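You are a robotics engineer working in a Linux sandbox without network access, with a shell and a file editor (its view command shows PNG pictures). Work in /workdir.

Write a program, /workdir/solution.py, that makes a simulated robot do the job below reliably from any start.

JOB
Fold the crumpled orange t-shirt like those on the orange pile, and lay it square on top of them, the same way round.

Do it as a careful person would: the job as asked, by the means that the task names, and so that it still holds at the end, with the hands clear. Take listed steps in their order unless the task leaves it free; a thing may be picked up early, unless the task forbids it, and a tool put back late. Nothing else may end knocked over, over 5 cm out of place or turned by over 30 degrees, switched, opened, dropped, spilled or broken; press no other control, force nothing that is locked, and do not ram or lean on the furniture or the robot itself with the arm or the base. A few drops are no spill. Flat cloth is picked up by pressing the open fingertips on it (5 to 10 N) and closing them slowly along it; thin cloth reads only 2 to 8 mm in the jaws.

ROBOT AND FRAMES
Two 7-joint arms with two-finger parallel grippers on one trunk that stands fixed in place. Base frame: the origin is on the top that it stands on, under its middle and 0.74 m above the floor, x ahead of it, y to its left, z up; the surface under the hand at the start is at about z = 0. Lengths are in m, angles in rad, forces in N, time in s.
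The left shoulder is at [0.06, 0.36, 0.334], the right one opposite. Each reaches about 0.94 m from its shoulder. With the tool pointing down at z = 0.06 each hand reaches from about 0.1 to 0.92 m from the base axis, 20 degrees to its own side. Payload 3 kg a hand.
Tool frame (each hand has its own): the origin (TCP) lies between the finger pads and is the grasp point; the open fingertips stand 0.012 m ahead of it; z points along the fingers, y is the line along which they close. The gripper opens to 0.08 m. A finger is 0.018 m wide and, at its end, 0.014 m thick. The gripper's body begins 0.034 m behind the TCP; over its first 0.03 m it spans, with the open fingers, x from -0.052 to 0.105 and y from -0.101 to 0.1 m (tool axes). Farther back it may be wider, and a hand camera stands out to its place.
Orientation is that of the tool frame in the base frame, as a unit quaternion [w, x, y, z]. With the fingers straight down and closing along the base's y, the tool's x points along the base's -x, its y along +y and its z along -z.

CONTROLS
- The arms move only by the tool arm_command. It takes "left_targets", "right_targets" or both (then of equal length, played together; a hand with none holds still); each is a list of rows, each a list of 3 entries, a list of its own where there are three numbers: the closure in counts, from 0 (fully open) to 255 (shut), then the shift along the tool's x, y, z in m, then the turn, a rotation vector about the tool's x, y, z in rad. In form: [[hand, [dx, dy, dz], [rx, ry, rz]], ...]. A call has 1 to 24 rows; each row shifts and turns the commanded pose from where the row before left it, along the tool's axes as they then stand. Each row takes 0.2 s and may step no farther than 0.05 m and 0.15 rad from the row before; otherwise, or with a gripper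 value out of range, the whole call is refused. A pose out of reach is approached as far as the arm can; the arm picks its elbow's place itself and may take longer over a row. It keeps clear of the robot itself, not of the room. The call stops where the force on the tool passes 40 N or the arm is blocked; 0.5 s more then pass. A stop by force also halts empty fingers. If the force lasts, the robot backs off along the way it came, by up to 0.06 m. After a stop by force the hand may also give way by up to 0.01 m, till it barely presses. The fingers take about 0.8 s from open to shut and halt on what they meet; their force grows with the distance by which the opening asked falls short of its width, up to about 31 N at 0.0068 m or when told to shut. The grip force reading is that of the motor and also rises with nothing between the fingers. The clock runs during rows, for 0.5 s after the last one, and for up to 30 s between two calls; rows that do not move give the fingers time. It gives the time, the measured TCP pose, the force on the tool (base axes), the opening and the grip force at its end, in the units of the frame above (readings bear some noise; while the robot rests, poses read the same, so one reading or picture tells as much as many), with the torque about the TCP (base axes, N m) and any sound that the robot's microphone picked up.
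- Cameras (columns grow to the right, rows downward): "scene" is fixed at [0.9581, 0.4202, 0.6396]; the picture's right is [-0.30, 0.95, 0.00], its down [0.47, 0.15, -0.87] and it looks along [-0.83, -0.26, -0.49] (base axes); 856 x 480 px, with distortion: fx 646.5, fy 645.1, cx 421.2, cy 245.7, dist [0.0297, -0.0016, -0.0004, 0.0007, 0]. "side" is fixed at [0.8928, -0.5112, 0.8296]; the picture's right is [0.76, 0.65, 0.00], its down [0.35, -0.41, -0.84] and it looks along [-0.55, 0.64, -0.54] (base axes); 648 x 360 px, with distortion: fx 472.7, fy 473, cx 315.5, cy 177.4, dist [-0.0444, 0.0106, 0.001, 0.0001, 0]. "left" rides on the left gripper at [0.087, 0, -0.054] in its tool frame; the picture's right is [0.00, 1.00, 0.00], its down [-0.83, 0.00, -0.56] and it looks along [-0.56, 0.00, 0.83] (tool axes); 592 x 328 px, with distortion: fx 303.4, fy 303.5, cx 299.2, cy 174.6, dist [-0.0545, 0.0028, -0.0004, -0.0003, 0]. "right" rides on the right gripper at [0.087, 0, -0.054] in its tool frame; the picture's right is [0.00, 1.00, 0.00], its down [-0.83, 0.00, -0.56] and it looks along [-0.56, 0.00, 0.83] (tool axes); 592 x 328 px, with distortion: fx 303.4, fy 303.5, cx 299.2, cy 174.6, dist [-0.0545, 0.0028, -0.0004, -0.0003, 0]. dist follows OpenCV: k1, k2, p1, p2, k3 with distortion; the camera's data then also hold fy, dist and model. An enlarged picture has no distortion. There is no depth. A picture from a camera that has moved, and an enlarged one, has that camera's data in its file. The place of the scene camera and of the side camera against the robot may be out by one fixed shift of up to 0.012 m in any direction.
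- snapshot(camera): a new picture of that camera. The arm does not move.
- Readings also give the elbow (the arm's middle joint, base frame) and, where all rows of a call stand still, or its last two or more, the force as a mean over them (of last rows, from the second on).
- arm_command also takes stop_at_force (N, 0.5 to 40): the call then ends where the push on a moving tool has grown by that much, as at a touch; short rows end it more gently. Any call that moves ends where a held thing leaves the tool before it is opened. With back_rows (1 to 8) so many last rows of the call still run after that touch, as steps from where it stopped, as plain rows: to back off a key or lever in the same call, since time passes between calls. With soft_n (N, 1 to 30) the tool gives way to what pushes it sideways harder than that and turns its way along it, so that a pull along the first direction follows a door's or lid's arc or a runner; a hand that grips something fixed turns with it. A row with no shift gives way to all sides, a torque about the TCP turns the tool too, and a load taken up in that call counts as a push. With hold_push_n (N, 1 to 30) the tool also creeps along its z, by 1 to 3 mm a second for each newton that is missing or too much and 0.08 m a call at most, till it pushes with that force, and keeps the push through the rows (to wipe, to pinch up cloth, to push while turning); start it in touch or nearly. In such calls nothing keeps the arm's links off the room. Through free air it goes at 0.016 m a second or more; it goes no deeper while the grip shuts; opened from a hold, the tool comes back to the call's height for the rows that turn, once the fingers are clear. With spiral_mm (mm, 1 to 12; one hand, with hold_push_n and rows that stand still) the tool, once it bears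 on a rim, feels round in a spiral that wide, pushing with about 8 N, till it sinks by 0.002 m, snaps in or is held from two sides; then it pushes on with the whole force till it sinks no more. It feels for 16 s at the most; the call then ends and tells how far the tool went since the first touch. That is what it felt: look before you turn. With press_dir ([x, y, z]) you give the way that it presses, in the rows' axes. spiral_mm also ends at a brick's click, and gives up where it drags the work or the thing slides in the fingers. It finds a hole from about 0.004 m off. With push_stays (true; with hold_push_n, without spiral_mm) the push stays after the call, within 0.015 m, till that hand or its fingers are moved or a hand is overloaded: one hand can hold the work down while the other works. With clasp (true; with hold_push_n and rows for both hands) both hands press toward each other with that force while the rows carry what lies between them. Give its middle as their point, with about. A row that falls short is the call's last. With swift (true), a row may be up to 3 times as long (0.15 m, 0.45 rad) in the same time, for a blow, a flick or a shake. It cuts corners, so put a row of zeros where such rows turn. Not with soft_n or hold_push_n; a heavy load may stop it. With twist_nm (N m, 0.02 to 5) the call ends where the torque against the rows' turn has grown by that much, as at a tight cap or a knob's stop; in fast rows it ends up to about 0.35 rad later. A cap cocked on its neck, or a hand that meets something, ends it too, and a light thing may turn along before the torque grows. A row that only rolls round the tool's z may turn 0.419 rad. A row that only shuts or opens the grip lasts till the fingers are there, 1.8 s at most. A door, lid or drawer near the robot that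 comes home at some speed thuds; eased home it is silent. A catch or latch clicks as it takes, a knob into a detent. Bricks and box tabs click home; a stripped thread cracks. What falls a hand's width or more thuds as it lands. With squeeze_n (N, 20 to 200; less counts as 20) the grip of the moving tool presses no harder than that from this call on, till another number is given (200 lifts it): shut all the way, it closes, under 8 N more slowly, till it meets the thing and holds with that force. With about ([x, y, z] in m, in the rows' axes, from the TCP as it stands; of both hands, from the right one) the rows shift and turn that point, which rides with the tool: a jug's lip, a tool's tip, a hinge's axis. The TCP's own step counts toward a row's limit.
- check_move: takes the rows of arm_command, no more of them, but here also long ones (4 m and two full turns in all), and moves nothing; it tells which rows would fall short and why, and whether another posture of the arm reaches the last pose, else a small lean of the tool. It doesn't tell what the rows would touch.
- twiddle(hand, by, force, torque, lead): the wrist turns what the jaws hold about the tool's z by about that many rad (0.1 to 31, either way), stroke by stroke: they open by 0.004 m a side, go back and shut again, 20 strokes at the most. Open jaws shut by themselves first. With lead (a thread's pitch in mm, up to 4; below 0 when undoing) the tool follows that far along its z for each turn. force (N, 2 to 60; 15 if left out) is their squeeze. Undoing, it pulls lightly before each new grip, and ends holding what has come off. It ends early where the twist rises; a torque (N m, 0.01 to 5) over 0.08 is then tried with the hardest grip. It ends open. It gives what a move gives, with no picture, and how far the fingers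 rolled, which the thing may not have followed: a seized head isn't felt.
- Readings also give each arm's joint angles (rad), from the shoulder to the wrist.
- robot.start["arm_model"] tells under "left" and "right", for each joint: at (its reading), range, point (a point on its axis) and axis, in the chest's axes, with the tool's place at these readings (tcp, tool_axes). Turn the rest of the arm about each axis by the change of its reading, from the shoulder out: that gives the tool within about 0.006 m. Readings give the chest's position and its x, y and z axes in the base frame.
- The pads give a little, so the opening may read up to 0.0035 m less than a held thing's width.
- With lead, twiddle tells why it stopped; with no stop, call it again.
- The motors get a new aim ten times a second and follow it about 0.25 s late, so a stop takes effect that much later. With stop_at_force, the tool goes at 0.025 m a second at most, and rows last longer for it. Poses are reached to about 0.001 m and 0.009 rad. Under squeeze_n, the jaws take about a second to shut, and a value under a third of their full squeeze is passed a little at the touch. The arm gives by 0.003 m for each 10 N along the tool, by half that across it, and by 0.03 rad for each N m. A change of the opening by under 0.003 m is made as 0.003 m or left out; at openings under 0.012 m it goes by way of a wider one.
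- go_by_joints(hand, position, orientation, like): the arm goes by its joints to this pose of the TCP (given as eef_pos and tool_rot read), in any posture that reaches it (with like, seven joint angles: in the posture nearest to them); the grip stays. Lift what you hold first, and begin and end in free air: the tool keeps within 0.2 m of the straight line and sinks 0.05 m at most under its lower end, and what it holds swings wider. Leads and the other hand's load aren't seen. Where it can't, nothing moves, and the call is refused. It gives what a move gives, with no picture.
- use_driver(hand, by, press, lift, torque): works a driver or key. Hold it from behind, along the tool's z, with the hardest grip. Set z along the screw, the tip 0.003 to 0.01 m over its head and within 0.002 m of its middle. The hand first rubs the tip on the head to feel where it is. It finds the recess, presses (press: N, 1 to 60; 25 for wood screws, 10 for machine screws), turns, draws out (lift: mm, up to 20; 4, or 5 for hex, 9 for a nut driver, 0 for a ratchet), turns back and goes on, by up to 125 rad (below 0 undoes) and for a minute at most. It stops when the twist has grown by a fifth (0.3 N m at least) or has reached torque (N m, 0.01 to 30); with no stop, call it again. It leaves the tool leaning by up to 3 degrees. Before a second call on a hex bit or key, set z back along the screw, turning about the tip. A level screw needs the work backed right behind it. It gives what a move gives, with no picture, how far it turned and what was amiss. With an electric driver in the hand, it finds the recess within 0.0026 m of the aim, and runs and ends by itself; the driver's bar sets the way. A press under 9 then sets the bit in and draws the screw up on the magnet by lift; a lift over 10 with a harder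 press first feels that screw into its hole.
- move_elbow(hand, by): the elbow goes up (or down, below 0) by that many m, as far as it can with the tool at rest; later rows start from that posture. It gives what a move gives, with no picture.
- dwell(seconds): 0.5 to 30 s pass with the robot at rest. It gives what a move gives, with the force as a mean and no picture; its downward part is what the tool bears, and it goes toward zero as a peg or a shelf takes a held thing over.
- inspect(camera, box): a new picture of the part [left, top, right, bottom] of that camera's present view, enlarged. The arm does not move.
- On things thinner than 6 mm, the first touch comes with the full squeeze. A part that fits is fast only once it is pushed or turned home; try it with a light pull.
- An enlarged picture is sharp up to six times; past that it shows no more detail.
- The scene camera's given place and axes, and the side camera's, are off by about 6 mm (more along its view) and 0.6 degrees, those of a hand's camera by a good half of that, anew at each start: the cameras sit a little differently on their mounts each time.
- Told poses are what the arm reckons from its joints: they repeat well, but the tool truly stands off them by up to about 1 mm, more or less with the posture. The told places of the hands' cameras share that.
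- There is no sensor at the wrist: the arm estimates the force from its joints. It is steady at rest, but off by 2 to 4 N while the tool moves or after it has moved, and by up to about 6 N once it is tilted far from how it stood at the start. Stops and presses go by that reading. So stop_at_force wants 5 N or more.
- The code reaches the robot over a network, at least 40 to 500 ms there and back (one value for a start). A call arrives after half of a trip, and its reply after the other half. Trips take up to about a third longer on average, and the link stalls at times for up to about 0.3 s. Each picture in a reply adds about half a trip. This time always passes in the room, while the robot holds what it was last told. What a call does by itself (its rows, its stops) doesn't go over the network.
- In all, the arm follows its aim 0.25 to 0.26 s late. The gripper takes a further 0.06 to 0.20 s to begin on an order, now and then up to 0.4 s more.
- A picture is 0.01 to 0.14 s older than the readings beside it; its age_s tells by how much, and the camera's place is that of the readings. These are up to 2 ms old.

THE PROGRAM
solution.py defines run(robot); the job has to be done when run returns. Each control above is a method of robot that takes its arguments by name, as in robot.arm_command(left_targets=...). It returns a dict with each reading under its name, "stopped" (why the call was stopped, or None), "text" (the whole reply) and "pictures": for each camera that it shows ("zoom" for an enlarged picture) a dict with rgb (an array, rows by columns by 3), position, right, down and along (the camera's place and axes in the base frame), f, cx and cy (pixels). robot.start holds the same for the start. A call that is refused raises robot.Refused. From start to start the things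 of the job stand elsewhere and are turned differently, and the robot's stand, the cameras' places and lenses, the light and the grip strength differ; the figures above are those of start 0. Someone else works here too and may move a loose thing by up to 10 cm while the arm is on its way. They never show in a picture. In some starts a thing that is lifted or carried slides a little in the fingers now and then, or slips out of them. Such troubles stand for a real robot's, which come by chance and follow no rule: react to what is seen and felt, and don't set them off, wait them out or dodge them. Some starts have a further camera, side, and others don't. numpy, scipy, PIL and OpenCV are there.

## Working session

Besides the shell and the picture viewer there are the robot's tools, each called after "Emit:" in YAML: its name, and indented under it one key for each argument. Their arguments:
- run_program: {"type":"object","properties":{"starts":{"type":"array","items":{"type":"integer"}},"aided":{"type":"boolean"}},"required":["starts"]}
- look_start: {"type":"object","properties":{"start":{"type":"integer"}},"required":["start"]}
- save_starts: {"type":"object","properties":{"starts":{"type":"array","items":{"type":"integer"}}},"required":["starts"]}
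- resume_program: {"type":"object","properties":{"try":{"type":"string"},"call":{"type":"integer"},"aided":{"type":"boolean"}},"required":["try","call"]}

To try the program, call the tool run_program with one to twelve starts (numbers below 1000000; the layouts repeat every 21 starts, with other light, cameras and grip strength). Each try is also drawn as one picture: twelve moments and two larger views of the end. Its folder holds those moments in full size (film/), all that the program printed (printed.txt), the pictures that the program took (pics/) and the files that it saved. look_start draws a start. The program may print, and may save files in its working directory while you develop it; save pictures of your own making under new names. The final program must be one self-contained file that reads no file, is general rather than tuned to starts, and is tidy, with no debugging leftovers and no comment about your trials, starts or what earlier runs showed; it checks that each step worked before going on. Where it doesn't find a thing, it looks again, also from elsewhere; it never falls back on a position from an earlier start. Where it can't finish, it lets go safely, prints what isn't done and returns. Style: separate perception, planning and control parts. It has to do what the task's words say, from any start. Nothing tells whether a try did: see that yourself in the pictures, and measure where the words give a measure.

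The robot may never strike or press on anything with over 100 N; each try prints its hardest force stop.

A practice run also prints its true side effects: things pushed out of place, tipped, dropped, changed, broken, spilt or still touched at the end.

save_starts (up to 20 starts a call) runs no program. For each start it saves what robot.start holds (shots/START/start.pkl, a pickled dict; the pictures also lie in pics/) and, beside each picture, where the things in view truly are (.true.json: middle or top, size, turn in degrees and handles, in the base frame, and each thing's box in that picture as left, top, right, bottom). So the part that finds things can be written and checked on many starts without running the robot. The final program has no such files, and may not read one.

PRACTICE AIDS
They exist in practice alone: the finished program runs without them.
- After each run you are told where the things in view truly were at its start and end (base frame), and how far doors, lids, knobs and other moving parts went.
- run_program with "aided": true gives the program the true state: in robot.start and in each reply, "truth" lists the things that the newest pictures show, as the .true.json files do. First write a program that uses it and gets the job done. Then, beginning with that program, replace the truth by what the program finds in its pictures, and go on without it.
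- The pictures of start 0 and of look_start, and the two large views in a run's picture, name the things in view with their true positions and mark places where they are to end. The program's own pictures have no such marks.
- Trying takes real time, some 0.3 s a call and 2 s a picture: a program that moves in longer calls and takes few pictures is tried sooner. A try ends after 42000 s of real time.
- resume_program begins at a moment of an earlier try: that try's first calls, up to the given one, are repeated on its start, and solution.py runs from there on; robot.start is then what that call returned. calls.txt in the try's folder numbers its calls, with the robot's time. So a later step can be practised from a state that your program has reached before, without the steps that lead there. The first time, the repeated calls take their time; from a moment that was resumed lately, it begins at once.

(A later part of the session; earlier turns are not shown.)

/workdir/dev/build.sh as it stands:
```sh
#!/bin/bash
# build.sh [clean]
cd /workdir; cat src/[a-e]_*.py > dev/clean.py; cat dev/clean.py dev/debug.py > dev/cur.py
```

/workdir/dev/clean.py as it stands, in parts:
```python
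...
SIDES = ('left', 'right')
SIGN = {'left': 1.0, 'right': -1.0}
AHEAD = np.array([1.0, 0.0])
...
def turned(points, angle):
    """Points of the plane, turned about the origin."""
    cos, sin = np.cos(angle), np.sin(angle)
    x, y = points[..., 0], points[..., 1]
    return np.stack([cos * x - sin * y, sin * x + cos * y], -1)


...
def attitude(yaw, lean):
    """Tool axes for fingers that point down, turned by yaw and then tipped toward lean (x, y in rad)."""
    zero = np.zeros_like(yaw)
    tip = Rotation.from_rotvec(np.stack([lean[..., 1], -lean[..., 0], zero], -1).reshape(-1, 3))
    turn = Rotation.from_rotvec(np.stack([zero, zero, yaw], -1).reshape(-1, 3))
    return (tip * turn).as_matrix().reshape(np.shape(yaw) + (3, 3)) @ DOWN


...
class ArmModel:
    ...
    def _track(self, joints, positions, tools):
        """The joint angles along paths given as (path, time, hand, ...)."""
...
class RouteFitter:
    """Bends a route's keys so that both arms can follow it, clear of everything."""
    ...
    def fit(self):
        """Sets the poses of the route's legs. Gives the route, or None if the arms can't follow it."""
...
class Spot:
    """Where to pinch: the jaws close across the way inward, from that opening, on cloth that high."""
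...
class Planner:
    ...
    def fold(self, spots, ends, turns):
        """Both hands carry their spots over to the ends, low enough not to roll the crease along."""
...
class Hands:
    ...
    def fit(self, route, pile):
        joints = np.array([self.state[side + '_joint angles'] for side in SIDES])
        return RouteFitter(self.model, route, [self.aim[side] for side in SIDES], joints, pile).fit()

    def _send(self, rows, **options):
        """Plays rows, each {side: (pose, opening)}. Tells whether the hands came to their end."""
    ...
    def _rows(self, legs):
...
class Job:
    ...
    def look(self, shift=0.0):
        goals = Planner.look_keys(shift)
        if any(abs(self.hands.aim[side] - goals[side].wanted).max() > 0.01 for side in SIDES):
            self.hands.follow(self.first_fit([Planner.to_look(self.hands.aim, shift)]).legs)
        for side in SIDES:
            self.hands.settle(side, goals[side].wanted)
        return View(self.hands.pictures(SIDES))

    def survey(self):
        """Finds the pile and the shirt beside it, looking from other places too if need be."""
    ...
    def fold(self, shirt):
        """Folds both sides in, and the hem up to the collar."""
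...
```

```bash
cd /workdir; cat src/d_control.py src/e_job.py dev/debug.py
```

```text
# ======================================================================== control

class Mishap(Exception):
    """A move didn't work out; the job has to look again."""


class Hands:
    """Sends routes to the robot and checks what comes of them."""
    ROW_TIME = 0.2
    MOST_ROWS = 24

    def __init__(self, robot):
        self.robot, self.state = robot, robot.start
        self.model = ArmModel(robot.start)
        self.aim = {side: self._measured(side) for side in SIDES}
        self.opening = {side: min(self.state[side + '_width'], OPEN) for side in SIDES}

    def _measured(self, side):
        w, x, y, z = self.state[side + '_tool_rot']
        axes = Rotation.from_quat([x, y, z, w]).as_matrix()
        return self.model.pose_of(side, np.array(self.state[side + '_eef_pos']), axes, self.state[side + '_joint angles'])

    @property
    def places(self):
        return {side: self.aim[side][:3].copy() for side in SIDES}

    def fit(self, route, pile):
        joints = np.array([self.state[side + '_joint angles'] for side in SIDES])
        return RouteFitter(self.model, route, [self.aim[side] for side in SIDES], joints, pile).fit()

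    def _send(self, rows, **options):
        """Plays rows, each {side: (pose, opening)}. Tells whether the hands came to their end."""
        targets, largest = {}, 0.0
        for side in rows[0]:
            poses = np.array([self.aim[side]] + [row[side][0] for row in rows])
            axes = attitude(poses[:, 3], poses[:, 4:])
            shifts = np.einsum('rji,rj->ri', axes[:-1], np.diff(poses[:, :3], axis=0))
            turns = Rotation.from_matrix(axes[:-1].swapaxes(1, 2) @ axes[1:]).as_rotvec()
            largest = max(largest, np.linalg.norm(shifts, axis=1).max() / 0.05, np.linalg.norm(turns, axis=1).max() / 0.15)
            targets[side + '_targets'] = [[round(255 * (1 - row[side][1] / OPEN)), shift.round(6).tolist(), turn.round(6).tolist()]
                                          for row, shift, turn in zip(rows, shifts, turns)]
        if largest > 0.99:
            options['swift'] = True
        self.state = self.robot.arm_command(**targets, **options)
        arrived = not self.state['stopped']
        for side, (pose, opening) in rows[-1].items():
            self.aim[side], self.opening[side] = pose, opening
            off = self._measured(side) - pose
            arrived &= np.linalg.norm(off[:3]) < 0.02 and abs(wrapped(off[3])) + np.linalg.norm(off[4:]) < 0.15
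        if not arrived or 'hold_push_n' in options:
            self.aim.update({side: self._measured(side) for side in rows[0]})
        return arrived

    def _rows(self, legs):
        now = {side: (self.aim[side], self.opening[side]) for side in SIDES if any(side in leg.keys for leg in legs)}
        rows = []
        for leg in legs:
            steps = {side: pose - now[side][0] for side, pose in leg.poses.items()}
            haste = 1.6 if leg.ease else 1.0
            count = max(int(np.ceil(max(np.linalg.norm(step[:3]) / min(leg.speed * self.ROW_TIME, 0.14 / haste),
                                        (abs(step[3]) + np.linalg.norm(step[4:])) * haste / 0.4, 1e-3)))
                        for step in steps.values())
            shares = np.arange(1, count + 1) / count
            for share in (1 - np.cos(np.pi * shares)) / 2 if leg.ease else shares:
                rows.append({side: (pose + share * steps[side], opening if leg.opening is None else leg.opening)
                             if side in steps else (pose, opening) for side, (pose, opening) in now.items()})
            now = rows[-1]
        return rows

    def follow(self, legs):
        rows = self._rows(legs)
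        for first in range(0, len(rows), self.MOST_ROWS):
            if not self._send(rows[first:first + self.MOST_ROWS]):
                raise Mishap(self.state['stopped'] or 'a hand fell short')

    def settle(self, side, pose):
        """Takes an empty hand to a pose in free air, in a plain posture: elbows drift round in time."""
        joints = self.state[side + '_joint angles']
        if abs(joints[2]) < 0.3 and abs(self.aim[side] - pose).max() < 0.01:
            return
        x, y, z, w = Rotation.from_matrix(attitude(pose[3], pose[4:])).as_quat().tolist()
        try:
            self.state = self.robot.go_by_joints(hand=side, position=pose[:3].tolist(), orientation=[w, x, y, z],
                                                 like=self.model.plain_posture(side, pose[:3], joints))
        except self.robot.Refused:
            return
        self.aim[side] = self._measured(side)

    def holds(self, side):
        return self.opening[side] == 0 and self.state[side + '_width'] > 0.0006

    def require_hold(self, sides):
        for side in sides:
            if not self.holds(side):
                raise Mishap(f'the {side} hand holds no cloth')

    def pinch(self, sides):
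        """Presses the open fingertips on the cloth and shuts them along it."""
        rest = {side: (self.aim[side], self.opening[side]) for side in sides}
        self._send([rest] * 4 + [{side: (self.aim[side], 0.0) for side in sides}], hold_push_n=7)
        self.require_hold(sides)

    def stretch(self, legs):
        """Moves the hands apart till the cloth between them is taut. Gives by how much it is short."""
        rows = self._rows(legs)[:self.MOST_ROWS]
        whole = self._send(rows, stop_at_force=5)
        self.require_hold(SIDES)
        left_over = sum(SIGN[side] * (rows[-1][side][0] - self.aim[side])[1] for side in SIDES)
        return 0.0 if whole else left_over + 0.015

    def pictures(self, sides):
        return [self.robot.snapshot(camera=side)['pictures'][side] for side in sides]




# ======================================================================== the job

PACKET = np.array([0.236, 0.206])       # length and width of a folded shirt
SIDE_LOOPS = np.array([0.008, 0.018])   # how far inside its aim a side's crease ends, at the hem and the sleeve
TOLERANCE = 0.035
HEM_SHORT = 0.05                        # the hem is let go that far before the collar
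FOLD_SHORT = 0.04                       # the packet's fold is let go that far before the pile's edge
CORNER_OPENING = 0.05
TRAIL_SAG = 0.16                        # trailing cloth is so much longer than it reaches along the table


class Job:
    MOST_MOVES = 20

    def __init__(self, robot):
        self.hands = Hands(robot)
        self.planner = self.pile = self.pile_print = self.table = None
        self.times_face_down = self.times_untangled = 0

    # ---- looking

    def look(self, shift=0.0):
        goals = Planner.look_keys(shift)
        if any(abs(self.hands.aim[side] - goals[side].wanted).max() > 0.01 for side in SIDES):
            self.hands.follow(self.first_fit([Planner.to_look(self.hands.aim, shift)]).legs)
        for side in SIDES:
            self.hands.settle(side, goals[side].wanted)
        return View(self.hands.pictures(SIDES))

    def survey(self):
        """Finds the pile and the shirt beside it, looking from other places too if need be."""
        for shift in (0.0, 0.12, -0.12):
            view = self.look(shift)
            pile = find_pile(view)
            if pile:
                self.pile, self.pile_print = pile
                self.table = self.table or view.table()
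                self.planner = Planner(self.pile, self.table)
            found = self.pile and find_shirt(view, self.pile)
            if found:
                return found
        raise Mishap('the shirt is not to be seen beside its pile')

    # ---- moving

    def first_fit(self, routes):
        for route in routes:
            if self.hands.fit(route, self.pile):
                return route
        raise Mishap('the arms cannot follow the route')

    def best_fit(self, routes):
        fitted = [route for route in routes if self.hands.fit(route, self.pile)]
        if not fitted:
            raise Mishap('the arms cannot follow the route')
        return min(fitted, key=lambda route: route.cost)

    def take(self, route, sides):
        """Reaches for the cloth, pinches it and lifts it."""
        self.hands.follow(route.stage('reach'))
        self.hands.pinch(sides)
        self.hands.follow(route.stage('lift'))
        self.hands.require_hold(sides)

    def carry(self, route, sides=SIDES):
        """Follows a route of both hands from the pinch to its end."""
        self.take(route, sides)
        if route.stage('stretch'):
            route.narrow(self.hands.stretch(route.stage('stretch')))
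        self.hands.follow(route.stage('lay'))
        self.hands.require_hold(route.stage('lay')[-1].keys)
        self.hands.follow(route.stage('leave', 'return'))

    # ---- spreading the shirt

    def outer_spots(self, region):
        """Spots at the ends of a heap, the farthest out first; a new one leads at each attempt."""
        ends = []
        for way in direction(np.arange(12) * np.pi / 6):
            end = region.farthest(way)
            if self.table.distance(end) < -0.02 and all(np.linalg.norm(end - other) > 0.06 for other in ends):
                ends.append(end)
        ends.sort(key=lambda end: 0.1 * end[1] - np.linalg.norm(end - region.centre))
        first = self.times_untangled % max(min(len(ends), 3), 1)
        return [Spot.at_corner(end, region.inward(end)) for end in ends[first:] + ends[:first]]

    def trail(self, spots):
        """Hangs the shirt up by one of the spots and trails it. Gives the route, the trailing end and its distance."""
        route = self.first_fit(self.planner.trail(spot) for spot in spots)
        self.take(route, ['right'])
        self.hands.follow(route.stage('lay'))
        self.hands.require_hold(['right'])
        found = find_shirt(View(self.hands.pictures(['left'])), self.pile)
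        if not found:
            raise Mishap('the trailing cloth is not to be seen')
        end = found[0].farthest(LEFTWARD)
        length = np.linalg.norm(self.hands.places['right'][:2] - end) + TRAIL_SAG
        return route, Spot.at_corner(end, found[0].inward(end, radius=0.05), opening=0.04), length

    def untangle(self, region):
        """Whatever it hangs from, the lowest point of a shirt is a corner. Twice over, that gives
        two corners far apart, by which it is laid down with a single crease.
        """
        spots = self.outer_spots(region)
        self.times_untangled += 1
        for enough in (0.53, 0.49, 0.46, 0.0):
            route, spot, length = self.trail(spots)
            if length > enough:
                break
            self.hands.follow(route.stage('leave'))
            spots = [spot]
        self.carry(self.first_fit([self.planner.spread({'left': spot}, self.hands.places, BY_DIAGONAL)]), ['left'])

    def lay_again(self, shirt):
        """Lays the shirt down by the best pair of its corners that can be taken. Tells whether there was one."""
        if not shirt.open and shirt.misfit > 0.011:
            return False
        for corners, hold in corner_pairs(shirt):
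            spots = {side: Spot.at_corner(corner.point, corner.inward, CORNER_OPENING)
                     for side, corner in corners.items()}
            route = self.planner.spread(spots, self.hands.places, hold)
            if self.hands.fit(route, self.pile):
                self.carry(route)
                return True
        return False

    # ---- folding it

    def fold_side(self, shirt, sign, widths):
        """Folds a side in, to reach so far from the shirt's middle at the hem and at the sleeve.

        Gives how far it reaches there in the end.
        """
        hem, sleeve = (shirt.corner(name, sign) for name in ('hem', 'sleeve'))
        origin, up = shirt.point(0, 0), shirt.up
        outward = unit(shirt.point(sign, 0) - origin)
        spots = [Spot.at_corner(hem.point, unit(up - outward), CORNER_OPENING),
                 Spot.at_corner(sleeve.point, sleeve.inward, CORNER_OPENING)]
        ends = [spot.point - 2 * outward * ((spot.point - origin) @ outward - crease)
                for spot, crease in zip(spots, widths + SIDE_LOOPS)]
        turns = [wrapped(heading(up + outward) - heading(up - outward)), 0.0]
        self.carry(self.best_fit(self.planner.fold(*(dict(zip(order, part)) for part in (spots, ends, turns)))
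                                 for order in (SIDES, SIDES[::-1])))
        shirt.region = self.survey()[0]
        return np.array([shirt.region.reach(origin + up * along, outward, 0.03) for along in (0.06, 0.36)])

    def measure(self, region, angle, size, tolerance):
        box = Box.around(region.points, square_heading(region.points, angle), trim=0.03)
        if (abs(box.size - size) > tolerance).any() or box.distance(region.outline).max() > tolerance:
            raise Mishap(f'the folded shirt measures {box.size[0]:.3f} by {box.size[1]:.3f} m')
        return box

    @staticmethod
    def end_spots(region, box, across, height):
        """Two spots on the edge of a folded shirt's lower end, with the jaws closing across that edge."""
        up, spots = direction(box.angle), {}
        for side in SIDES:
            inside = box.point(0, SIGN[side] * across)
            edge = inside - up * region.reach(inside, -up, 0.01)
            spots[side] = Spot(edge + 0.015 * up, turned(up, -SIGN[side] * np.pi / 2), height)
        return spots

    def fold_in_half(self, region, strip):
        up = direction(strip.angle)
        spots = self.end_spots(region, strip, strip.size[1] / 2 - 0.028, 0.003)
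        ends = {side: spot.point + up * ((region.farthest(up) - spot.point) @ up - HEM_SHORT)
                for side, spot in spots.items()}
        self.carry(self.first_fit([self.planner.fold(spots, ends, dict.fromkeys(SIDES, 0.0))]))

    def fold(self, shirt):
        """Folds both sides in, and the hem up to the collar."""
        half = np.full(2, PACKET[1] / 2)
        reached = self.fold_side(shirt, 1, half)
        self.fold_side(shirt, -1, half - 0.7 * np.clip(reached - half, -0.02, 0.02))
        strip = self.measure(shirt.region, heading(shirt.up), [LENGTH - 0.01, PACKET[1]], TOLERANCE)
        self.fold_in_half(shirt.region, strip)
        region = self.survey()[0]
        return region, self.measure(region, strip.angle, PACKET, TOLERANCE)

    def place(self, region, packet):
        end = self.pile.point(packet.size[0] / 2 - FOLD_SHORT, 0)
        both, one = self.end_spots(region, packet, 0.072, 0.008), self.end_spots(region, packet, 0.0, 0.008)
        for spots in (both, {'left': one['left']})[self.pile.centre[1] > 0.41:]:
            route = self.planner.turn_onto_pile(spots, packet, end)
            if self.hands.fit(route, self.pile):
                return self.carry(route, list(spots))
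        raise Mishap('the arms cannot follow the route')

    # ---- the whole

    def recover(self):
        """Puts down what the hands hold."""
        holding = [side for side in SIDES if self.hands.holds(side)]
        if holding and max(self.hands.places[side][2] for side in holding) > 0.08:
            route = self.planner.put_down(self.hands.aim, holding)
            self.hands.fit(route, self.pile)
            self.hands.follow(route.legs)

    def ready_to_fold(self, shirt):
        """Whether it lies flat, face down and in line with the pile. Each time, a little more is put up with."""
        if not (shirt.open and shirt.left == -1 and abs(wrapped(heading(shirt.up) - self.pile.angle)) < 0.5):
            return False
        self.times_face_down += 1
        return shirt.unevenness() < min(0.018 + 0.008 * self.times_face_down, 0.04)

    def advance(self):
        """Makes the next move that the shirt's state calls for. Tells whether the job is done."""
        region, teal = self.survey()
        shirt = Shirt(region, teal) if region.area > 0.4 * SHIRT.area else None
        if shirt and self.ready_to_fold(shirt):
            self.place(*self.fold(shirt))
            self.look()
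            return True
        if not (shirt and self.lay_again(shirt)):
            self.untangle(region)
        return False

    def run(self):
        problem = 'the shirt does not come to lie flat'
        for _ in range(self.MOST_MOVES):
            try:
                self.recover()
                if self.advance():
                    print('The shirt lies folded on its pile.')
                    return
            except Mishap as mishap:
                problem = mishap
                print('Trying again:', mishap)
        print('Not done: the shirt is not folded on its pile;', problem)


def run(robot):
    Job(robot).run()


# ---- development only
import time as _time, pickle as _pickle
_LOG = open('log.txt', 'w', buffering=1)
def log(*a): print(*a, file=_LOG)
def _r(v, n=3): return np.round(np.asarray(v, float), n).tolist()
def _wrap(cls, name, show=None):
    old = getattr(cls, name)
    def new(self, *a, **k):
        t = _time.process_time()
        if cls is Job: log('>>', name, 't=%.1f' % self.hands.state['clock'])
        out = old(self, *a, **k)
        if show: log('  ', name, show(self, out, a, k), 'cpu %.1f' % (_time.process_time() - t))
        return out
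    setattr(cls, name, new)
def _sent(self, out, a, k):
    s = self.state; T = s.get('truth', []); T = T if isinstance(T, list) else T.get('things', [])
    t = [{k: v for k, v in t.items() if k in ('own_corners', 'neck', 'top_z')} for t in T if t['name'] == 'orange t-shirt']
    return '%d rows t=%.1f real=%.0f %s %s' % (len(a[0]), s['clock'], _time.time() - _T0, 'ok' if out else 'SHORT ' + str(s['stopped'])[:90], k) + ''.join(
        '\n        %s p=%s F=%s w=%.4f q=%s' % (h[0], _r(s[h + '_eef_pos']), _r(s[h + '_wrist_force'], 1), s[h + '_width'], _r(s[h + '_joint angles'], 1)) for h in SIDES if h in a[0][0]) + ('\n        %s' % t if t and _TRUTH else '')
def _fit(self, out, a, k):
    tr = self.worst
    return '%s cost %.1f n=%d T=%d worst %s at leg %.1f' % ('ok' if out else 'NONE', self.route.cost, self.free.sum(), len(self.times), _r(tr.max(0), 1), self.times[tr.max(1).argmax()])
_T0 = _time.time(); _TRUTH = True; TOLERANCE = 0.09
_wrap(Hands, '_send', _sent); _wrap(RouteFitter, 'fit', _fit)
_wrap(Hands, 'settle', lambda s, o, a, k: '%s t=%.1f q=%s p=%s' % (a[0], s.state['clock'], _r(s.state[a[0] + '_joint angles'], 1), _r(s.aim[a[0]])))
_wrap(Hands, 'stretch', lambda s, o, a, k: 'short by %.3f span %.3f' % (o, s.aim['left'][1] - s.aim['right'][1]))
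_wrap(Job, 'trail', lambda s, o, a, k: 'length %.3f tail %s' % (o[2], _r(o[1].point)))
_wrap(Shirt, '__init__', lambda s, o, a, k: 'area %.2f open %d misfit %.1f uneven %.0f left %d teal %.4f lie %s %s' % (s.region.area / SHIRT.area, s.open, s.misfit * 1e3, s.unevenness() * 1e3, s.left, len(a[1]) * CELL ** 2, _r(s.lie, 2), [(n[0], g, _r(c.point), _r(c.doubt, 1)) for n in ('hem', 'sleeve') for g in (1, -1) for c in [s.corner(n, g)]]))
_wrap(Job, 'survey', lambda s, o, a, k: 'pile %s %.1f %s print %s' % (_r(s.pile.centre), np.degrees(s.pile.angle), _r(s.pile.size), _r(s.pile_print)))
_wrap(Job, 'measure', lambda s, o, a, k: '%s %.1f %s out %.3f' % (_r(o.centre), np.degrees(o.angle), _r(o.size), o.distance(a[0].outline).max()))
for _n in ('untangle', 'lay_again', 'fold_in_half', 'place'): _wrap(Job, _n)
_wrap(Job, 'fold_side', lambda s, o, a, k: 'aim %s got %s' % (_r(a[2]), _r(o)))
_wrap(Planner, 'spread', lambda s, o, a, k: '%s %s' % ({h: _r(p.point) for h, p in a[0].items()}, a[2:]))
_advance = Job.advance
def _limited(self):
    if _time.time() - _T0 > _LIMIT: raise SystemExit
    return _advance(self)
Job.advance = _limited; _LIMIT = 5000
_survey = Job.survey
def _variants(self):
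    global SLEEVES_COST, CORNER_OPENING
    out = _survey(self); x, y = self.pile.centre
    if not hasattr(self, 'variant'):
        self.variant = (round((x - .02) / .05), round((y - .03) / .05)); self.times_face_down = 1
        if self.variant in ((6, 7), (7, 8), (6, 10)): SLEEVES_COST = -4
        if self.variant in ((6, 6), (6, 10)): CORNER_OPENING = 0.04
        log('variant', self.variant, SLEEVES_COST, CORNER_OPENING)
    return out
Job.survey = _variants
_follow = Hands.follow
def _filmed(self, legs):
    _follow(self, legs)
    if legs and legs[-1].stage in ('lift', 'lay') and not hasattr(self.robot, 'H'):
        log('   picture after', legs[-1].stage)
        for camera in ('scene', 'side'):
            if camera in self.robot.start['pictures']: self.robot.snapshot(camera=camera)
Hands.follow = _filmed
_run = run
def run(robot):
    try: _run(robot)
    except SystemExit: print('time limit')
```

```bash
cd /workdir; ls runs/006_start0 runs/007_start3; cat dev/mock.py | head -150; cat /tmp/f6.py
```

```text
runs/006_start0:
calls.txt
data.pkl
film
film.png
log.txt
pics
printed.txt
solution.py

runs/007_start3:
calls.txt
film
film.png
log.txt
pics
printed.txt
solution.py
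"""Rough local stand-in for the robot: kinematic arms, XPBD cloth, simple renderer."""
import numpy as np, cv2, os, pickle, time, json
from scipy.spatial.transform import Rotation as Rot
from cloth import *; import kin, geo
SIDES=('left','right'); HERE=os.path.dirname(os.path.abspath(__file__))
CAM_P=np.array([0.087,0,-0.054]); CAM_R=np.array([[0,1,0],[-0.8266,0,-0.5628],[-0.5628,0,0.8266]])
CORN=np.array([[x,y,-.034] for x in(-.025,.025) for y in(-.1,0,.1)]+[[.105,0,-.04]])
PILES=[(.32,.53),(.37,.48),(.37,.58),(.37,.38),(.32,.38),(.32,.48),(.37,.38),(.37,.48),(.37,.48),(.37,.38),(.32,.38),(.32,.33),(.37,.43),(.37,.58),(.37,.48),(.37,.38),(.37,.38),(.37,.38),(.37,.38),(.37,.38),(.27,.53)]
def boxmesh(c,R,H,n=2):
    V=[];T=[];g=np.linspace(-1,1,n+1)
    for ax in range(3):
        for sg in(-1,1):
            o=len(V)
            for a in g:
                for b in g: V.append(np.roll([sg,a,b],ax))
            for i in range(n):
                for j in range(n): k=o+i*(n+1)+j; T+=[[k,k+1,k+n+1],[k+1,k+n+2,k+n+1]]
    return c+(np.array(V)*H)@R.T,np.array(T)
def capmesh(a,b,r):
    d=b-a; L=np.linalg.norm(d); z=d/max(L,1e-9); x=np.cross(z,[0.3,0.5,0.8]); x/=np.linalg.norm(x); y=np.cross(z,x)
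    prof=[(-r,0),(-.7*r,.7*r),(0,r),(L/3,r),(2*L/3,r),(L,r),(L+.7*r,.7*r),(L+r,0)]; an=np.arange(10)*np.pi/5
    V=np.concatenate([a+z*h+q*(np.outer(np.cos(an),x)+np.outer(np.sin(an),y)) for h,q in prof])
    return V,np.array([t for i in range(7) for j in range(10) for t in([i*10+j,i*10+(j+1)%10,i*10+10+j],[i*10+(j+1)%10,i*10+10+(j+1)%10,i*10+10+j])])
def heap(seed,c):
    f=f'{HERE}/heaps/{seed}_{c.n}.npy'
    if os.path.exists(f): return np.load(f)
    rs=np.random.RandomState(seed); B=f32([box([0,0,-0.02],np.eye(3),[2,2,0.02],0.0015,0.6)]); k=rs.randint(c.n); p0=c.x[k,:3].copy()
    c.w[k]=0; ph=rs.rand(4)*6.3
    for i in range(520):
        t=i/100; z=min(t*0.45,0.7) if t<2.4 else max(0.06,0.7-(t-2.4)*0.3); a=np.clip(t-2,0,1)*0.05
        c.tgt[k,:3]=[p0[0]+a*np.sin(3*t+ph[0]),p0[1]+a*np.sin(2.3*t+ph[1]),z+0.003]
        if i==460: c.w[k]=1
        c.step(B)
    x=c.x.copy(); x[:,:2]-=x[:,:2].mean(0); os.makedirs(HERE+'/heaps',exist_ok=True); np.save(f,x); return x
FLIP={'right':np.array([1,1,1,-1,1,-1,1.]),'left':np.array([-1,1,-1,-1,-1,-1,-1.])}; OFF=np.array([0,0,0,0,0,np.pi,np.pi/4])
def reading(k,q): return (q-OFF)*FLIP[k]
RANGE=[[-2.86234,2.86234],[-1.72788,1.72788],[-2.86234,2.86234],[0.10472,3.03687],[-2.86234,2.86234],[-0.57596,3.12414],[-3.64774,2.07694]]
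def arm_model(k,q):
    p,R,P,Z=kin.fk(k,q); o=[0,0,.334]
    return dict(at=reading(k,q).tolist(),range=RANGE,point=(P-o).tolist(),axis=(Z*FLIP[k][:,None]).tolist(),tcp=(p-o).tolist(),tool_axes=R.T.tolist())
def track(k,q,p,R):
    p0,R0,_,_=kin.fk(k,q); w=kin.logR(R0.T@R); n=int(max(np.linalg.norm(p-p0)/.02,np.linalg.norm(w)/.08))+1
    for i in range(1,n+1):
        g,G=p0+(p-p0)*i/n,R0@Rot.from_rotvec(w*i/n).as_matrix()
        for _ in range(3):
            a,A,P,Z=kin.fk(k,q); e=np.r_[g-a,kin.logR(G@A.T)]; J=np.vstack([np.cross(Z,a-P).T,Z.T]); q=np.clip(q+J.T@np.linalg.solve(J@J.T+1e-4*np.eye(6),e),kin.LO+(k=='left')*np.eye(7)[6]*np.pi/2,np.minimum(kin.HI,[9,9,9,-.47,9,9,9])+(k=='left')*np.eye(7)[6]*np.pi/2)
    a,A,_,_=kin.fk(k,q); return q,np.linalg.norm(a-p),np.linalg.norm(kin.logR(R@A.T))
class Robot:
    class Refused(Exception): pass
    def __init__(s,seed,out=None,flat=None,trouble=False,**kw):
        rs=s.rs=np.random.RandomState(seed+1000); s.out=out; s.trouble=trouble; s.frames=[]; s.warn=[]; s.calls=0; s.npic=0
        px,py=PILES[seed%21]; s.pile=np.array([px,py]); s.pile_yaw=np.radians(1); s.table=(px-0.43,px+0.37,py-1.06,py+0.14)
        kw.setdefault('bendk',np.exp(rs.uniform(np.log(.012),np.log(.033)))); c=s.c=Cloth(**kw); a=rs.rand()*6.28; ctr=[px+rs.uniform(-.07,.03),py-rs.uniform(.35,.44),0]
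        if flat is None: x=heap(seed%40,c)[:,:3]
        else: ctr=[flat[0],flat[1],0]; a=flat[2]; x=(s.c.rest-[0,0.245,0])*([1,1,.0015] if flat[3] else [-1,1,-.0015])+[0,0,.003]
        c.x[:,:3]=Rot.from_euler('z',a).apply(x)+ctr; c.v[:]=0
        s.t=0; s.ticks=0; s.trip=rs.uniform(.04,.5); s.strength=rs.uniform(15,34); s.cast=rs.uniform(.8,1.1)*rs.uniform(.94,1.06,3); s.H={}
        for k,y in zip(SIDES,(py-0.12,py-0.6)):
            p=np.array([rs.uniform(.45,.6),y,rs.uniform(.27,.37)]); R=np.diag([-1.,1,-1])
            s.H[k]=dict(cp=p.copy(),cR=R.copy(),p=p.copy(),R=R.copy(),m=p.copy(),mR=R.copy(),q=kin.ik(k,p,R)[0],w=0.08,cw=0.08,held=None,F=np.zeros(3),bias=rs.randn(3),
                        ep=rs.randn(3)*0.002,eR=Rot.from_rotvec(rs.randn(3)*0.0035).as_matrix(),ap=p.copy(),aR=R.copy())
        s.tex=s.texture(); s.start=s.reply(); s.start['pictures']={}; s.start.update({'arm_model':{k:arm_model(k,s.H[k]['q']) for k in SIDES},'chest position':[0,0,.334],'chest axes':np.eye(3).tolist()}); s.cpu=time.process_time()
    def texture(s):
        D=s.c.D; u,v=np.meshgrid(np.arange(-400,400)/1000,np.arange(0,600)/1000); tex=[]
        n=cv2.GaussianBlur(np.random.RandomState(0).randn(*u.shape),(0,0),1.5)*0.15+1
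        for sd in(1,-1):
            im=np.ones(u.shape+(3,))*[186,94,38]*n[...,None]; dep=D['front'] if sd>0 else D['back']
            e=np.hypot(u/(D['neck'][0]+.015),(v-D['neck'][1])/(dep+.015)); im[(e<1)&(e>.9)]*=.8; im[np.abs(v-.016)<.002]*=.85
            if sd>0:
                r=np.hypot(u,v-D['print_y']); im[r<.058]=(205,205,190); im[r<.043]=(50,88,90); im[r<.019]=(205,205,190); im[r<.007]=(50,88,90)
            tex.append(im)
        return f32(tex)
    def render(s,cam,W,Ht):
        c=s.c; ms=[(c.x[:,:3],c.T,None)]
        for k,h in s.H.items():
            p,R=h['p'],h['R']
            for i,(a,b,r) in enumerate(kin.capsules(k,h['q'])[:9]): ms.append(capmesh(a,b,r)+((200,200,200),))
            ms.append(boxmesh(p+R@[0,0,-.066],R,[.03,.1,.032],4)+((200,200,200),))
            for sg in(-1,1): ms+=[boxmesh(p+R@[0,sg*(h['w']/2+.007),.001],R,[.009,.007,.011])+((50,48,46),),boxmesh(p+R@[0,sg*(h['w']/2+.016),-.02],R,[.01,.008,.018])+((160,163,160),)]
            if np.linalg.norm(cam['position']-p-R@CAM_P)>.02: ms.append(boxmesh(p+R@CAM_P,R,[.016]*3)+((30,30,30),))
        for a,b,r in kin.POLE: ms.append(capmesh(a,b,r)+((55,55,65),))
        PR=Rot.from_euler('z',s.pile_yaw).as_matrix(); ms.append(boxmesh(np.r_[s.pile,.0205],PR,[.116,.1,.0205],6)+((186,94,38),))
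        V=np.concatenate([m[0] for m in ms]); o=np.cumsum([0]+[len(m[0]) for m in ms]); T=i32(np.concatenate([m[1]+k for m,k in zip(ms,o)])); part=np.concatenate([[i]*len(m[1]) for i,m in enumerate(ms)])
        uv=geo.project(cam,V); z=(V-cam['position'])@cam['along']; iz=np.where((z>.012)&(uv[:,0]>-9e3),1/np.maximum(z,1e-3),-1)
        out=np.zeros((Ht*W,4),np.float32); ids=np.full(Ht*W,-1,np.int32); raster(v4(np.c_[uv,iz]),T,len(T),W,Ht,out,ids,0)
        U,Vv=np.meshgrid(np.arange(W),np.arange(Ht)); x=(U.ravel()-cam['cx'])/cam['f']; y=(Vv.ravel()-cam['cy'])/cam['f']
        if 'dist' in cam:
            k=1
            for _ in range(4): k=1+cam['dist'][0]*(x*x+y*y)/k**2
            x,y=x/k,y/k
        ray=np.outer(x,cam['right'])+np.outer(y,cam['down'])+cam['along']; d=np.where(ray[:,2]<-1e-3,-cam['position'][2]/np.minimum(ray[:,2],-1e-3),1e3); G=cam['position']+ray*d[:,None]
        tb=s.table; on=(G[:,0]>tb[0])&(G[:,0]<tb[1])&(G[:,1]>tb[2])&(G[:,1]<tb[3]); im=np.where(on[:,None],[155.,157,148],[52.,88,54]); depth=np.where(on,d,3.)
        m=(ids>=0)&(out[:,2]*depth>.999); t=T[ids[m]]; b=np.c_[1-out[m,0]-out[m,1],out[m,:2]]; pt=part[ids[m]]; depth[m]=1/out[m,2]
        N=np.cross(V[t[:,1]]-V[t[:,0]],V[t[:,2]]-V[t[:,0]]); N/=np.linalg.norm(N,axis=1,keepdims=True)+1e-12; back=(N*ray[m]).sum(1)>0; N*=-np.sign((N*ray[m]).sum(1))[:,None]
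        col=np.array([q[2] or (0,0,0) for q in ms],float)[pt]; cl=pt==0; r=(c.rest[t[cl]]*b[cl][...,None]).sum(1)
        col[cl]=s.tex[(c.side[ids[m][cl]]<0)*1 if c.layers==2 else back[cl]*1,np.clip(r[:,1]*1000,0,599).astype(int),np.clip(r[:,0]*1000+400,0,799).astype(int)]
        pl=(pt==len(ms)-1)&(N[:,2]>.9); r=((V[t[pl]]*b[pl][...,None]).sum(1)-np.r_[s.pile,0])@PR
        col[pl]=s.tex[0,np.clip((c.D['neck'][1]-.116-r[:,0])*1000,0,599).astype(int),(r[:,1]*1000+400).astype(int)]
        im[m]=col*(.62+.38*N@[.25,.15,.956])[:,None]; im=f32(im.reshape(Ht,W,3)); depth=f32(depth.reshape(Ht,W))
        ao=np.clip((depth-cv2.GaussianBlur(np.minimum(depth,3),(0,0),4))/.03,0,1)*(depth<2.9); im*=(1-.35*ao)[...,None]
        return im
    def picture(s,k,box_=None):
        h=s.H[k]; mk=lambda p,R:dict(position=h['p']+h['R']@p,**dict(zip(('right','down','along'),R@h['R'].T)))
        lens=dict(f=303.4,fy=303.4,cx=299.2,cy=174.6,dist=np.array([-.0545,0,0,0,0]),model='radial')
        if box_ is not None:
            l,t,r,b=box_; z=min(592/(r-l),328/(b-t))*.97; lens=dict(f=303.4*z,cx=296-((l+r)/2-299.2)*z,cy=164-((t+b)/2-174.6)*z)
        im=s.render({**mk(CAM_P+h['ep'],CAM_R@h['eR']),**lens},592,328); im=cv2.GaussianBlur(im,(0,0),.9)*s.cast+s.rs.randn(328,592,1)*2
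        pic={**mk(CAM_P,CAM_R),**lens,'rgb':np.clip(im,0,255).astype(np.uint8),'age_s':.03}; return pic
    def overview(s):
        p=np.array([1.35,-0.35,1.05]); a=np.array([.35,0,.17])-p; a/=np.linalg.norm(a); r=np.cross(a,[0,0,1]); r/=np.linalg.norm(r)
        im=np.clip(s.render(dict(position=p,right=r,down=np.cross(a,r),along=a,f=330,cx=140,cy=115),280,230),0,255).astype(np.uint8)
        cv2.putText(im,'%d %.0fs'%(s.calls,s.t),(2,12),0,.45,(255,255,0),1); return im
    def reply(s,stopped=None):
        d=dict(stopped=stopped,text='',clock=round(s.t,1),pictures={}); c=s.c
        for k,h in s.H.items():
            q=Rot.from_matrix(h['R']).as_quat(); d[k+'_eef_pos']=list(map(float,h['p'].round(4))); d[k+'_tool_rot']=list(map(float,q[[3,0,1,2]].round(3)))
            d[k+'_wrist_force']=d[k+'_mean force']=list(map(float,(h['F']+h['bias']+s.rs.randn(3)*.8).round(1))); d[k+'_width']=round(h['w'],4); d[k+'_gripper_force']=s.strength if h['cw']<h['w']+1e-4<.02 else 0.1
            d[k+'_joint angles']=list(reading(k,h['q']).round(3))
        P=lambda k:list(map(float,c.x[c.marks[k],:3].round(3)))
        d['truth']=[dict(name='orange t-shirt',own_corners=[P('hem-'),P('hem+'),P('tip+'),P('tip-')],neck=list(map(float,((c.x[c.marks['neck+']]+c.x[c.marks['neck-']])[:3]/2).round(3))))]
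        s.cpu=time.process_time(); return d
    def note(s,m): s.warn.append('call %d t=%.1f: %s'%(s.calls,s.t,m))
    def tick(s,push=()):
        c=s.c; tb=s.table; B=[box([(tb[0]+tb[1])/2,(tb[2]+tb[3])/2,-.02],np.eye(3),[(tb[1]-tb[0])/2,(tb[3]-tb[2])/2,.02],.0015,c.mu_table),
           box(np.r_[s.pile,.0205],Rot.from_euler('z',s.pile_yaw).as_matrix(),[.108,.094,.0125],.009,.6),box([0,0,.3],np.eye(3),[0.005,0.005,.3],.045,.3)]
        B+=[box([.05,y,.2],np.eye(3),[.015,.005,.2],.07,.3) for y in(-.36,.36)]; active=False
        for k,h in s.H.items():
            p0=h['p'].copy()
            for a,b in(('m','ap'),('p','m')): h[a]=h[a]+(h[b]-h[a])*.085
            for a,b in(('mR','aR'),('R','mR')):
                w=kin.logR(h[a].T@h[b])
                if w@w>1e-10: h[a]=h[a]@Rot.from_rotvec(w*.085).as_matrix()
            p,R=h['p'],h['R']; low=p[2]+.012*R[2,2]-.009*abs(R[2,0])-(h['w']/2+.012)*abs(R[2,1]); fl=s.floor(p); h['press']=0
            cor=p+CORN@R.T
            if s.ticks%10==0 and any(q[2]<s.floor(q) for q in cor): s.note(k+' hand body hits at %s'%p.round(2))
            if low<fl: p[2]+=fl-low; h['press']=(p[2]-h['ap'][2])*3300
            if h['cw']<.012 and h['held'] is None and h['w']>.012:
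                L=(c.x[:,:3]-p)@R; i=np.flatnonzero((abs(L[:,0])<.0105)&(abs(L[:,1])<h['w']/2+.011)&(L[:,2]>-.03)&(L[:,2]<.0145)&(c.w>0)); L=L[i]; E=L.copy()
                if len(i):
                    mid,half=(L[:,1].max()+L[:,1].min())/2,np.ptp(L[:,1])/2; E[:,1]=.002*(L[:,1]-mid)/max(half,.005); E[:,2]=np.maximum(-.03,np.minimum(L[:,2],.0095)-.85*np.maximum(0,half-.008-abs(L[:,1]-mid)))
                h['held']=[i,L,E,h['w']]; c.w[i]=0; h['stop']=min(.012,.002+.0004*len(i)) if len(i) else 0
            if h['held'] is not None and h['cw']>h['w']+.002: s.drop(h); h['held']=None
            h['w']+=np.clip(max(h['cw'],h.get('stop',0) if h['held'] is not None else 0)-h['w'],-.001,.001)
            if h['held'] is not None and len(h['held'][0]):
                i,L,E,w0=h['held']; f=np.clip((w0-h['w'])/(w0-h['stop']),0,1); c.tgt[i,:3]=p+(L+(E-L)*f)@R.T; active=True; h['F']=h['F']*.8+.2*c.f[i,:3].sum(0)
                if f>=1 and np.linalg.norm(h['F'])>s.strength*.9 and not h['press']: s.note(k+' torn out'); s.drop(h)
                elif s.trouble and p[2]>.15 and s.rs.rand()<.00012: s.note(k+' slipped'); s.drop(h)
            else: h['F']=np.zeros(3)
            mv=(p-p0)/10; near=np.linalg.norm(c.x[:,:3]-p,axis=1).min()<.13; active|=near
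            if near: B+=[box(p0+R@[0,0,-.066],R,[.02,.09,.022],.011,.3,mv),box(p0+R@[0,0,-.18],R,[.01,.01,.06],.04,.3,mv),box(p0+R@[.07,0,-.06],R,[.025,.005,.005],.011,.3,mv)]+[box(p0+R@[0,sg*(h['w']/2+.009),-.016],R,[.004,.002,.017],.005,.3,mv) for sg in(-1,1)]
src=open('/tmp/f3.py').read().split("if __name__")[0].replace("S={k:Spot(pt(SIGN[k]*.078,.018),up,.003)","S={k:Spot(pt(SIGN[k]*.078,.018),-SIGN[k]*ac,.003)").replace("S={k:Spot(pt(SIGN[k]*.068,.252),up,.008)","S={k:Spot(pt(SIGN[k]*.068,.252),-SIGN[k]*ac,.008)")
exec(src)
np.set_printoptions(linewidth=200,suppress=True,precision=2)
def posture(q3):
    P=np.array([POS]*6)[None]; q=np.array([[.49-q3*.9,-.3,q3,1.5,q3*.3,2.2,.49]]*2)
    J=M._track(q,P[...,:3],attitude(P[...,3],P[...,4:]))[0,-1]; return J,M._forward(J)[0][0,3]
def go(q3,px,py):
    global Q; Q,el=posture(q3); print(q3,Q[0],el); one(px,py)
if __name__=='__main__':
  import multiprocessing as mp
  with mp.Pool(2) as p: p.starmap(go,[(q,*c) for c in((.32,.33),(.37,.38)) for q in(0,.6,1.,-.6,-1.)],1)
```

```bash
cd /workdir; cat > dev/probe8.py <<'EOF'

_LOG = open('log.txt', 'w', buffering=1)
def log(*a): print(*a, file=_LOG)
def _r(v, n=2): return np.round(np.asarray(v, float), n).tolist()
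def run(robot):
    job = Job(robot); H = job.hands; job.survey(); px, py = job.pile.centre
    key = (round((px - .02) / .05), round((py - .03) / .05)); log(key)
    cases = {(7, 11): [(.265, 0, -.45), (.235, 0, -.45), (.185, 0, -.45)],
             (7, 9): [(.265, 0, .15), (.235, 0, .15), (.185, 0, .15)],
             (6, 10): [(.265, -.06, -.45), (.235, .06, -.45), (.235, 0, 0.0)],
             (5, 10): [(.185, -.04, -.45), (.2, 0, -.2), (.3, 0, -.45)]}.get(key, [(.25, 0, -.45)])
    for x, y, low in cases:
        log('=== case', x, y, low)
        H.model.low[:, 5] = low
        up = AHEAD
        spots = {s: Spot(np.array([x, y + SIGN[s] * .075]), turned(up, -SIGN[s] * np.pi / 2), 0.003 + .07 * (s == 'left')) for s in SIDES}
        route = job.planner.fold(spots, {s: p.point + up * .41 for s, p in spots.items()}, dict.fromkeys(SIDES, 0.0))
        joints = np.array([H.state[s + '_joint angles'] for s in SIDES])
        F = RouteFitter(H.model, route, [H.aim[s] for s in SIDES], joints, job.pile); ok = F.fit()
        log('fit', bool(ok), route.cost, _r(F.worst.max(0), 1))
        if F.worst.max() > 6: continue
        try:
            for leg in route.legs:
                rows = H._rows([leg])
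                for i in range(0, len(rows), 4):
                    part = rows[i:i + 4]
                    q0 = np.array([H.state[s + '_joint angles'] for s in SIDES])
                    P = np.array([[r[s][0] for s in SIDES] for r in part])[None]
                    pred = H.model._track(q0, P[..., :3], attitude(P[..., 3], P[..., 4:]))[0, -1]
                    t = H.state['clock']; fine = H._send(part)
                    log(leg.stage, len(part), 'dt %.1f' % (H.state['clock'] - t), fine, H.state['stopped'], _r(part[-1]['right'][0]), '\n     R', _r(H.state['right_joint angles']), 'pred', _r(pred[1]), '\n     L', _r(H.state['left_joint angles']), 'pred', _r(pred[0]))
                    if not fine: log(H.state['text'][:300]); raise Mishap
        except Mishap: log('MISHAP')
        try: job.look()
        except Mishap as m: log('look', m); return
EOF
dev/build.sh; cat dev/clean.py dev/probe8.py > solution.py; python3 -c "import ast;ast.parse(open('solution.py').read())"
```

```text
(no output)
```

Emit:
run_program:
  starts: [2,1,0,20]
  aided: true

```text
start 2: the program ran to its end; ended at 82 s after 54 calls; force stops 0; side effects: none; picture: runs/008_start2/film.png
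truly, at the start (base frame, m): orange t-shirt middle [0.361, 0.187, 0.032], its own corners (two of the hem, then the upper outer ends) [[0.305, 0.213, 0.002], [0.368, 0.172, 0.001], [0.391, 0.079, 0.007], [0.311, 0.131, 0.013]], the middle of its top edge [0.392, 0.07, 0.004], 19% lying open; folded orange t-shirt middle [0.369, 0.578, 0.031], turned 91.0 degrees; folded orange t-shirt middle [0.371, 0.586, 0.01], turned 89.0 degrees
truly, at the end (base frame, m): orange t-shirt middle [0.361, 0.187, 0.032], its own corners (two of the hem, then the upper outer ends) [[0.305, 0.213, 0.002], [0.368, 0.172, 0.001], [0.391, 0.079, 0.007], [0.311, 0.131, 0.013]], the middle of its top edge [0.392, 0.07, 0.004], 19% lying open

start 1: the program ran to its end; ended at 78 s after 52 calls; force stops 0; side effects: none; picture: runs/008_start1/film.png
truly, at the start (base frame, m): orange t-shirt middle [0.399, 0.113, 0.032], its own corners (two of the hem, then the upper outer ends) [[0.347, 0.146, 0.002], [0.405, 0.096, 0.001], [0.415, 0.002, 0.007], [0.343, 0.063, 0.013]], the middle of its top edge [0.416, -0.008, 0.004], 19% lying open; folded orange t-shirt middle [0.369, 0.478, 0.031], turned 91.0 degrees; folded orange t-shirt middle [0.371, 0.486, 0.01], turned 89.0 degrees
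truly, at the end (base frame, m): orange t-shirt middle [0.399, 0.113, 0.032], its own corners (two of the hem, then the upper outer ends) [[0.347, 0.146, 0.002], [0.405, 0.096, 0.001], [0.415, 0.002, 0.007], [0.343, 0.063, 0.013]], the middle of its top edge [0.416, -0.008, 0.004], 19% lying open

start 0: the program ran to its end; ended at 77 s after 53 calls; force stops 0; side effects: none; picture: runs/008_start0/film.png
truly, at the start (base frame, m): orange t-shirt middle [0.316, 0.18, 0.032], its own corners (two of the hem, then the upper outer ends) [[0.282, 0.232, 0.002], [0.313, 0.163, 0.001], [0.282, 0.073, 0.007], [0.243, 0.159, 0.013]], the middle of its top edge [0.279, 0.064, 0.004], 19% lying open; folded orange t-shirt middle [0.319, 0.528, 0.031], turned 91.0 degrees; folded orange t-shirt middle [0.321, 0.536, 0.01], turned 89.0 degrees
truly, at the end (base frame, m): orange t-shirt middle [0.316, 0.18, 0.032], its own corners (two of the hem, then the upper outer ends) [[0.282, 0.232, 0.002], [0.313, 0.163, 0.001], [0.282, 0.073, 0.007], [0.243, 0.159, 0.013]], the middle of its top edge [0.279, 0.064, 0.004], 19% lying open

start 20: the program ran to its end; ended at 67 s after 53 calls; force stops 0; side effects: none; picture: runs/008_start20/film.png
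truly, at the start (base frame, m): orange t-shirt middle [0.258, 0.169, 0.032], its own corners (two of the hem, then the upper outer ends) [[0.203, 0.195, 0.002], [0.265, 0.153, 0.001], [0.286, 0.06, 0.007], [0.208, 0.113, 0.013]], the middle of its top edge [0.288, 0.051, 0.004], 19% lying open; folded orange t-shirt middle [0.269, 0.528, 0.031], turned 91.0 degrees; folded orange t-shirt middle [0.271, 0.536, 0.01], turned 89.0 degrees
truly, at the end (base frame, m): orange t-shirt middle [0.258, 0.169, 0.032], its own corners (two of the hem, then the upper outer ends) [[0.203, 0.195, 0.002], [0.265, 0.153, 0.001], [0.286, 0.06, 0.007], [0.208, 0.113, 0.013]], the middle of its top edge [0.288, 0.051, 0.004], 19% lying open
```

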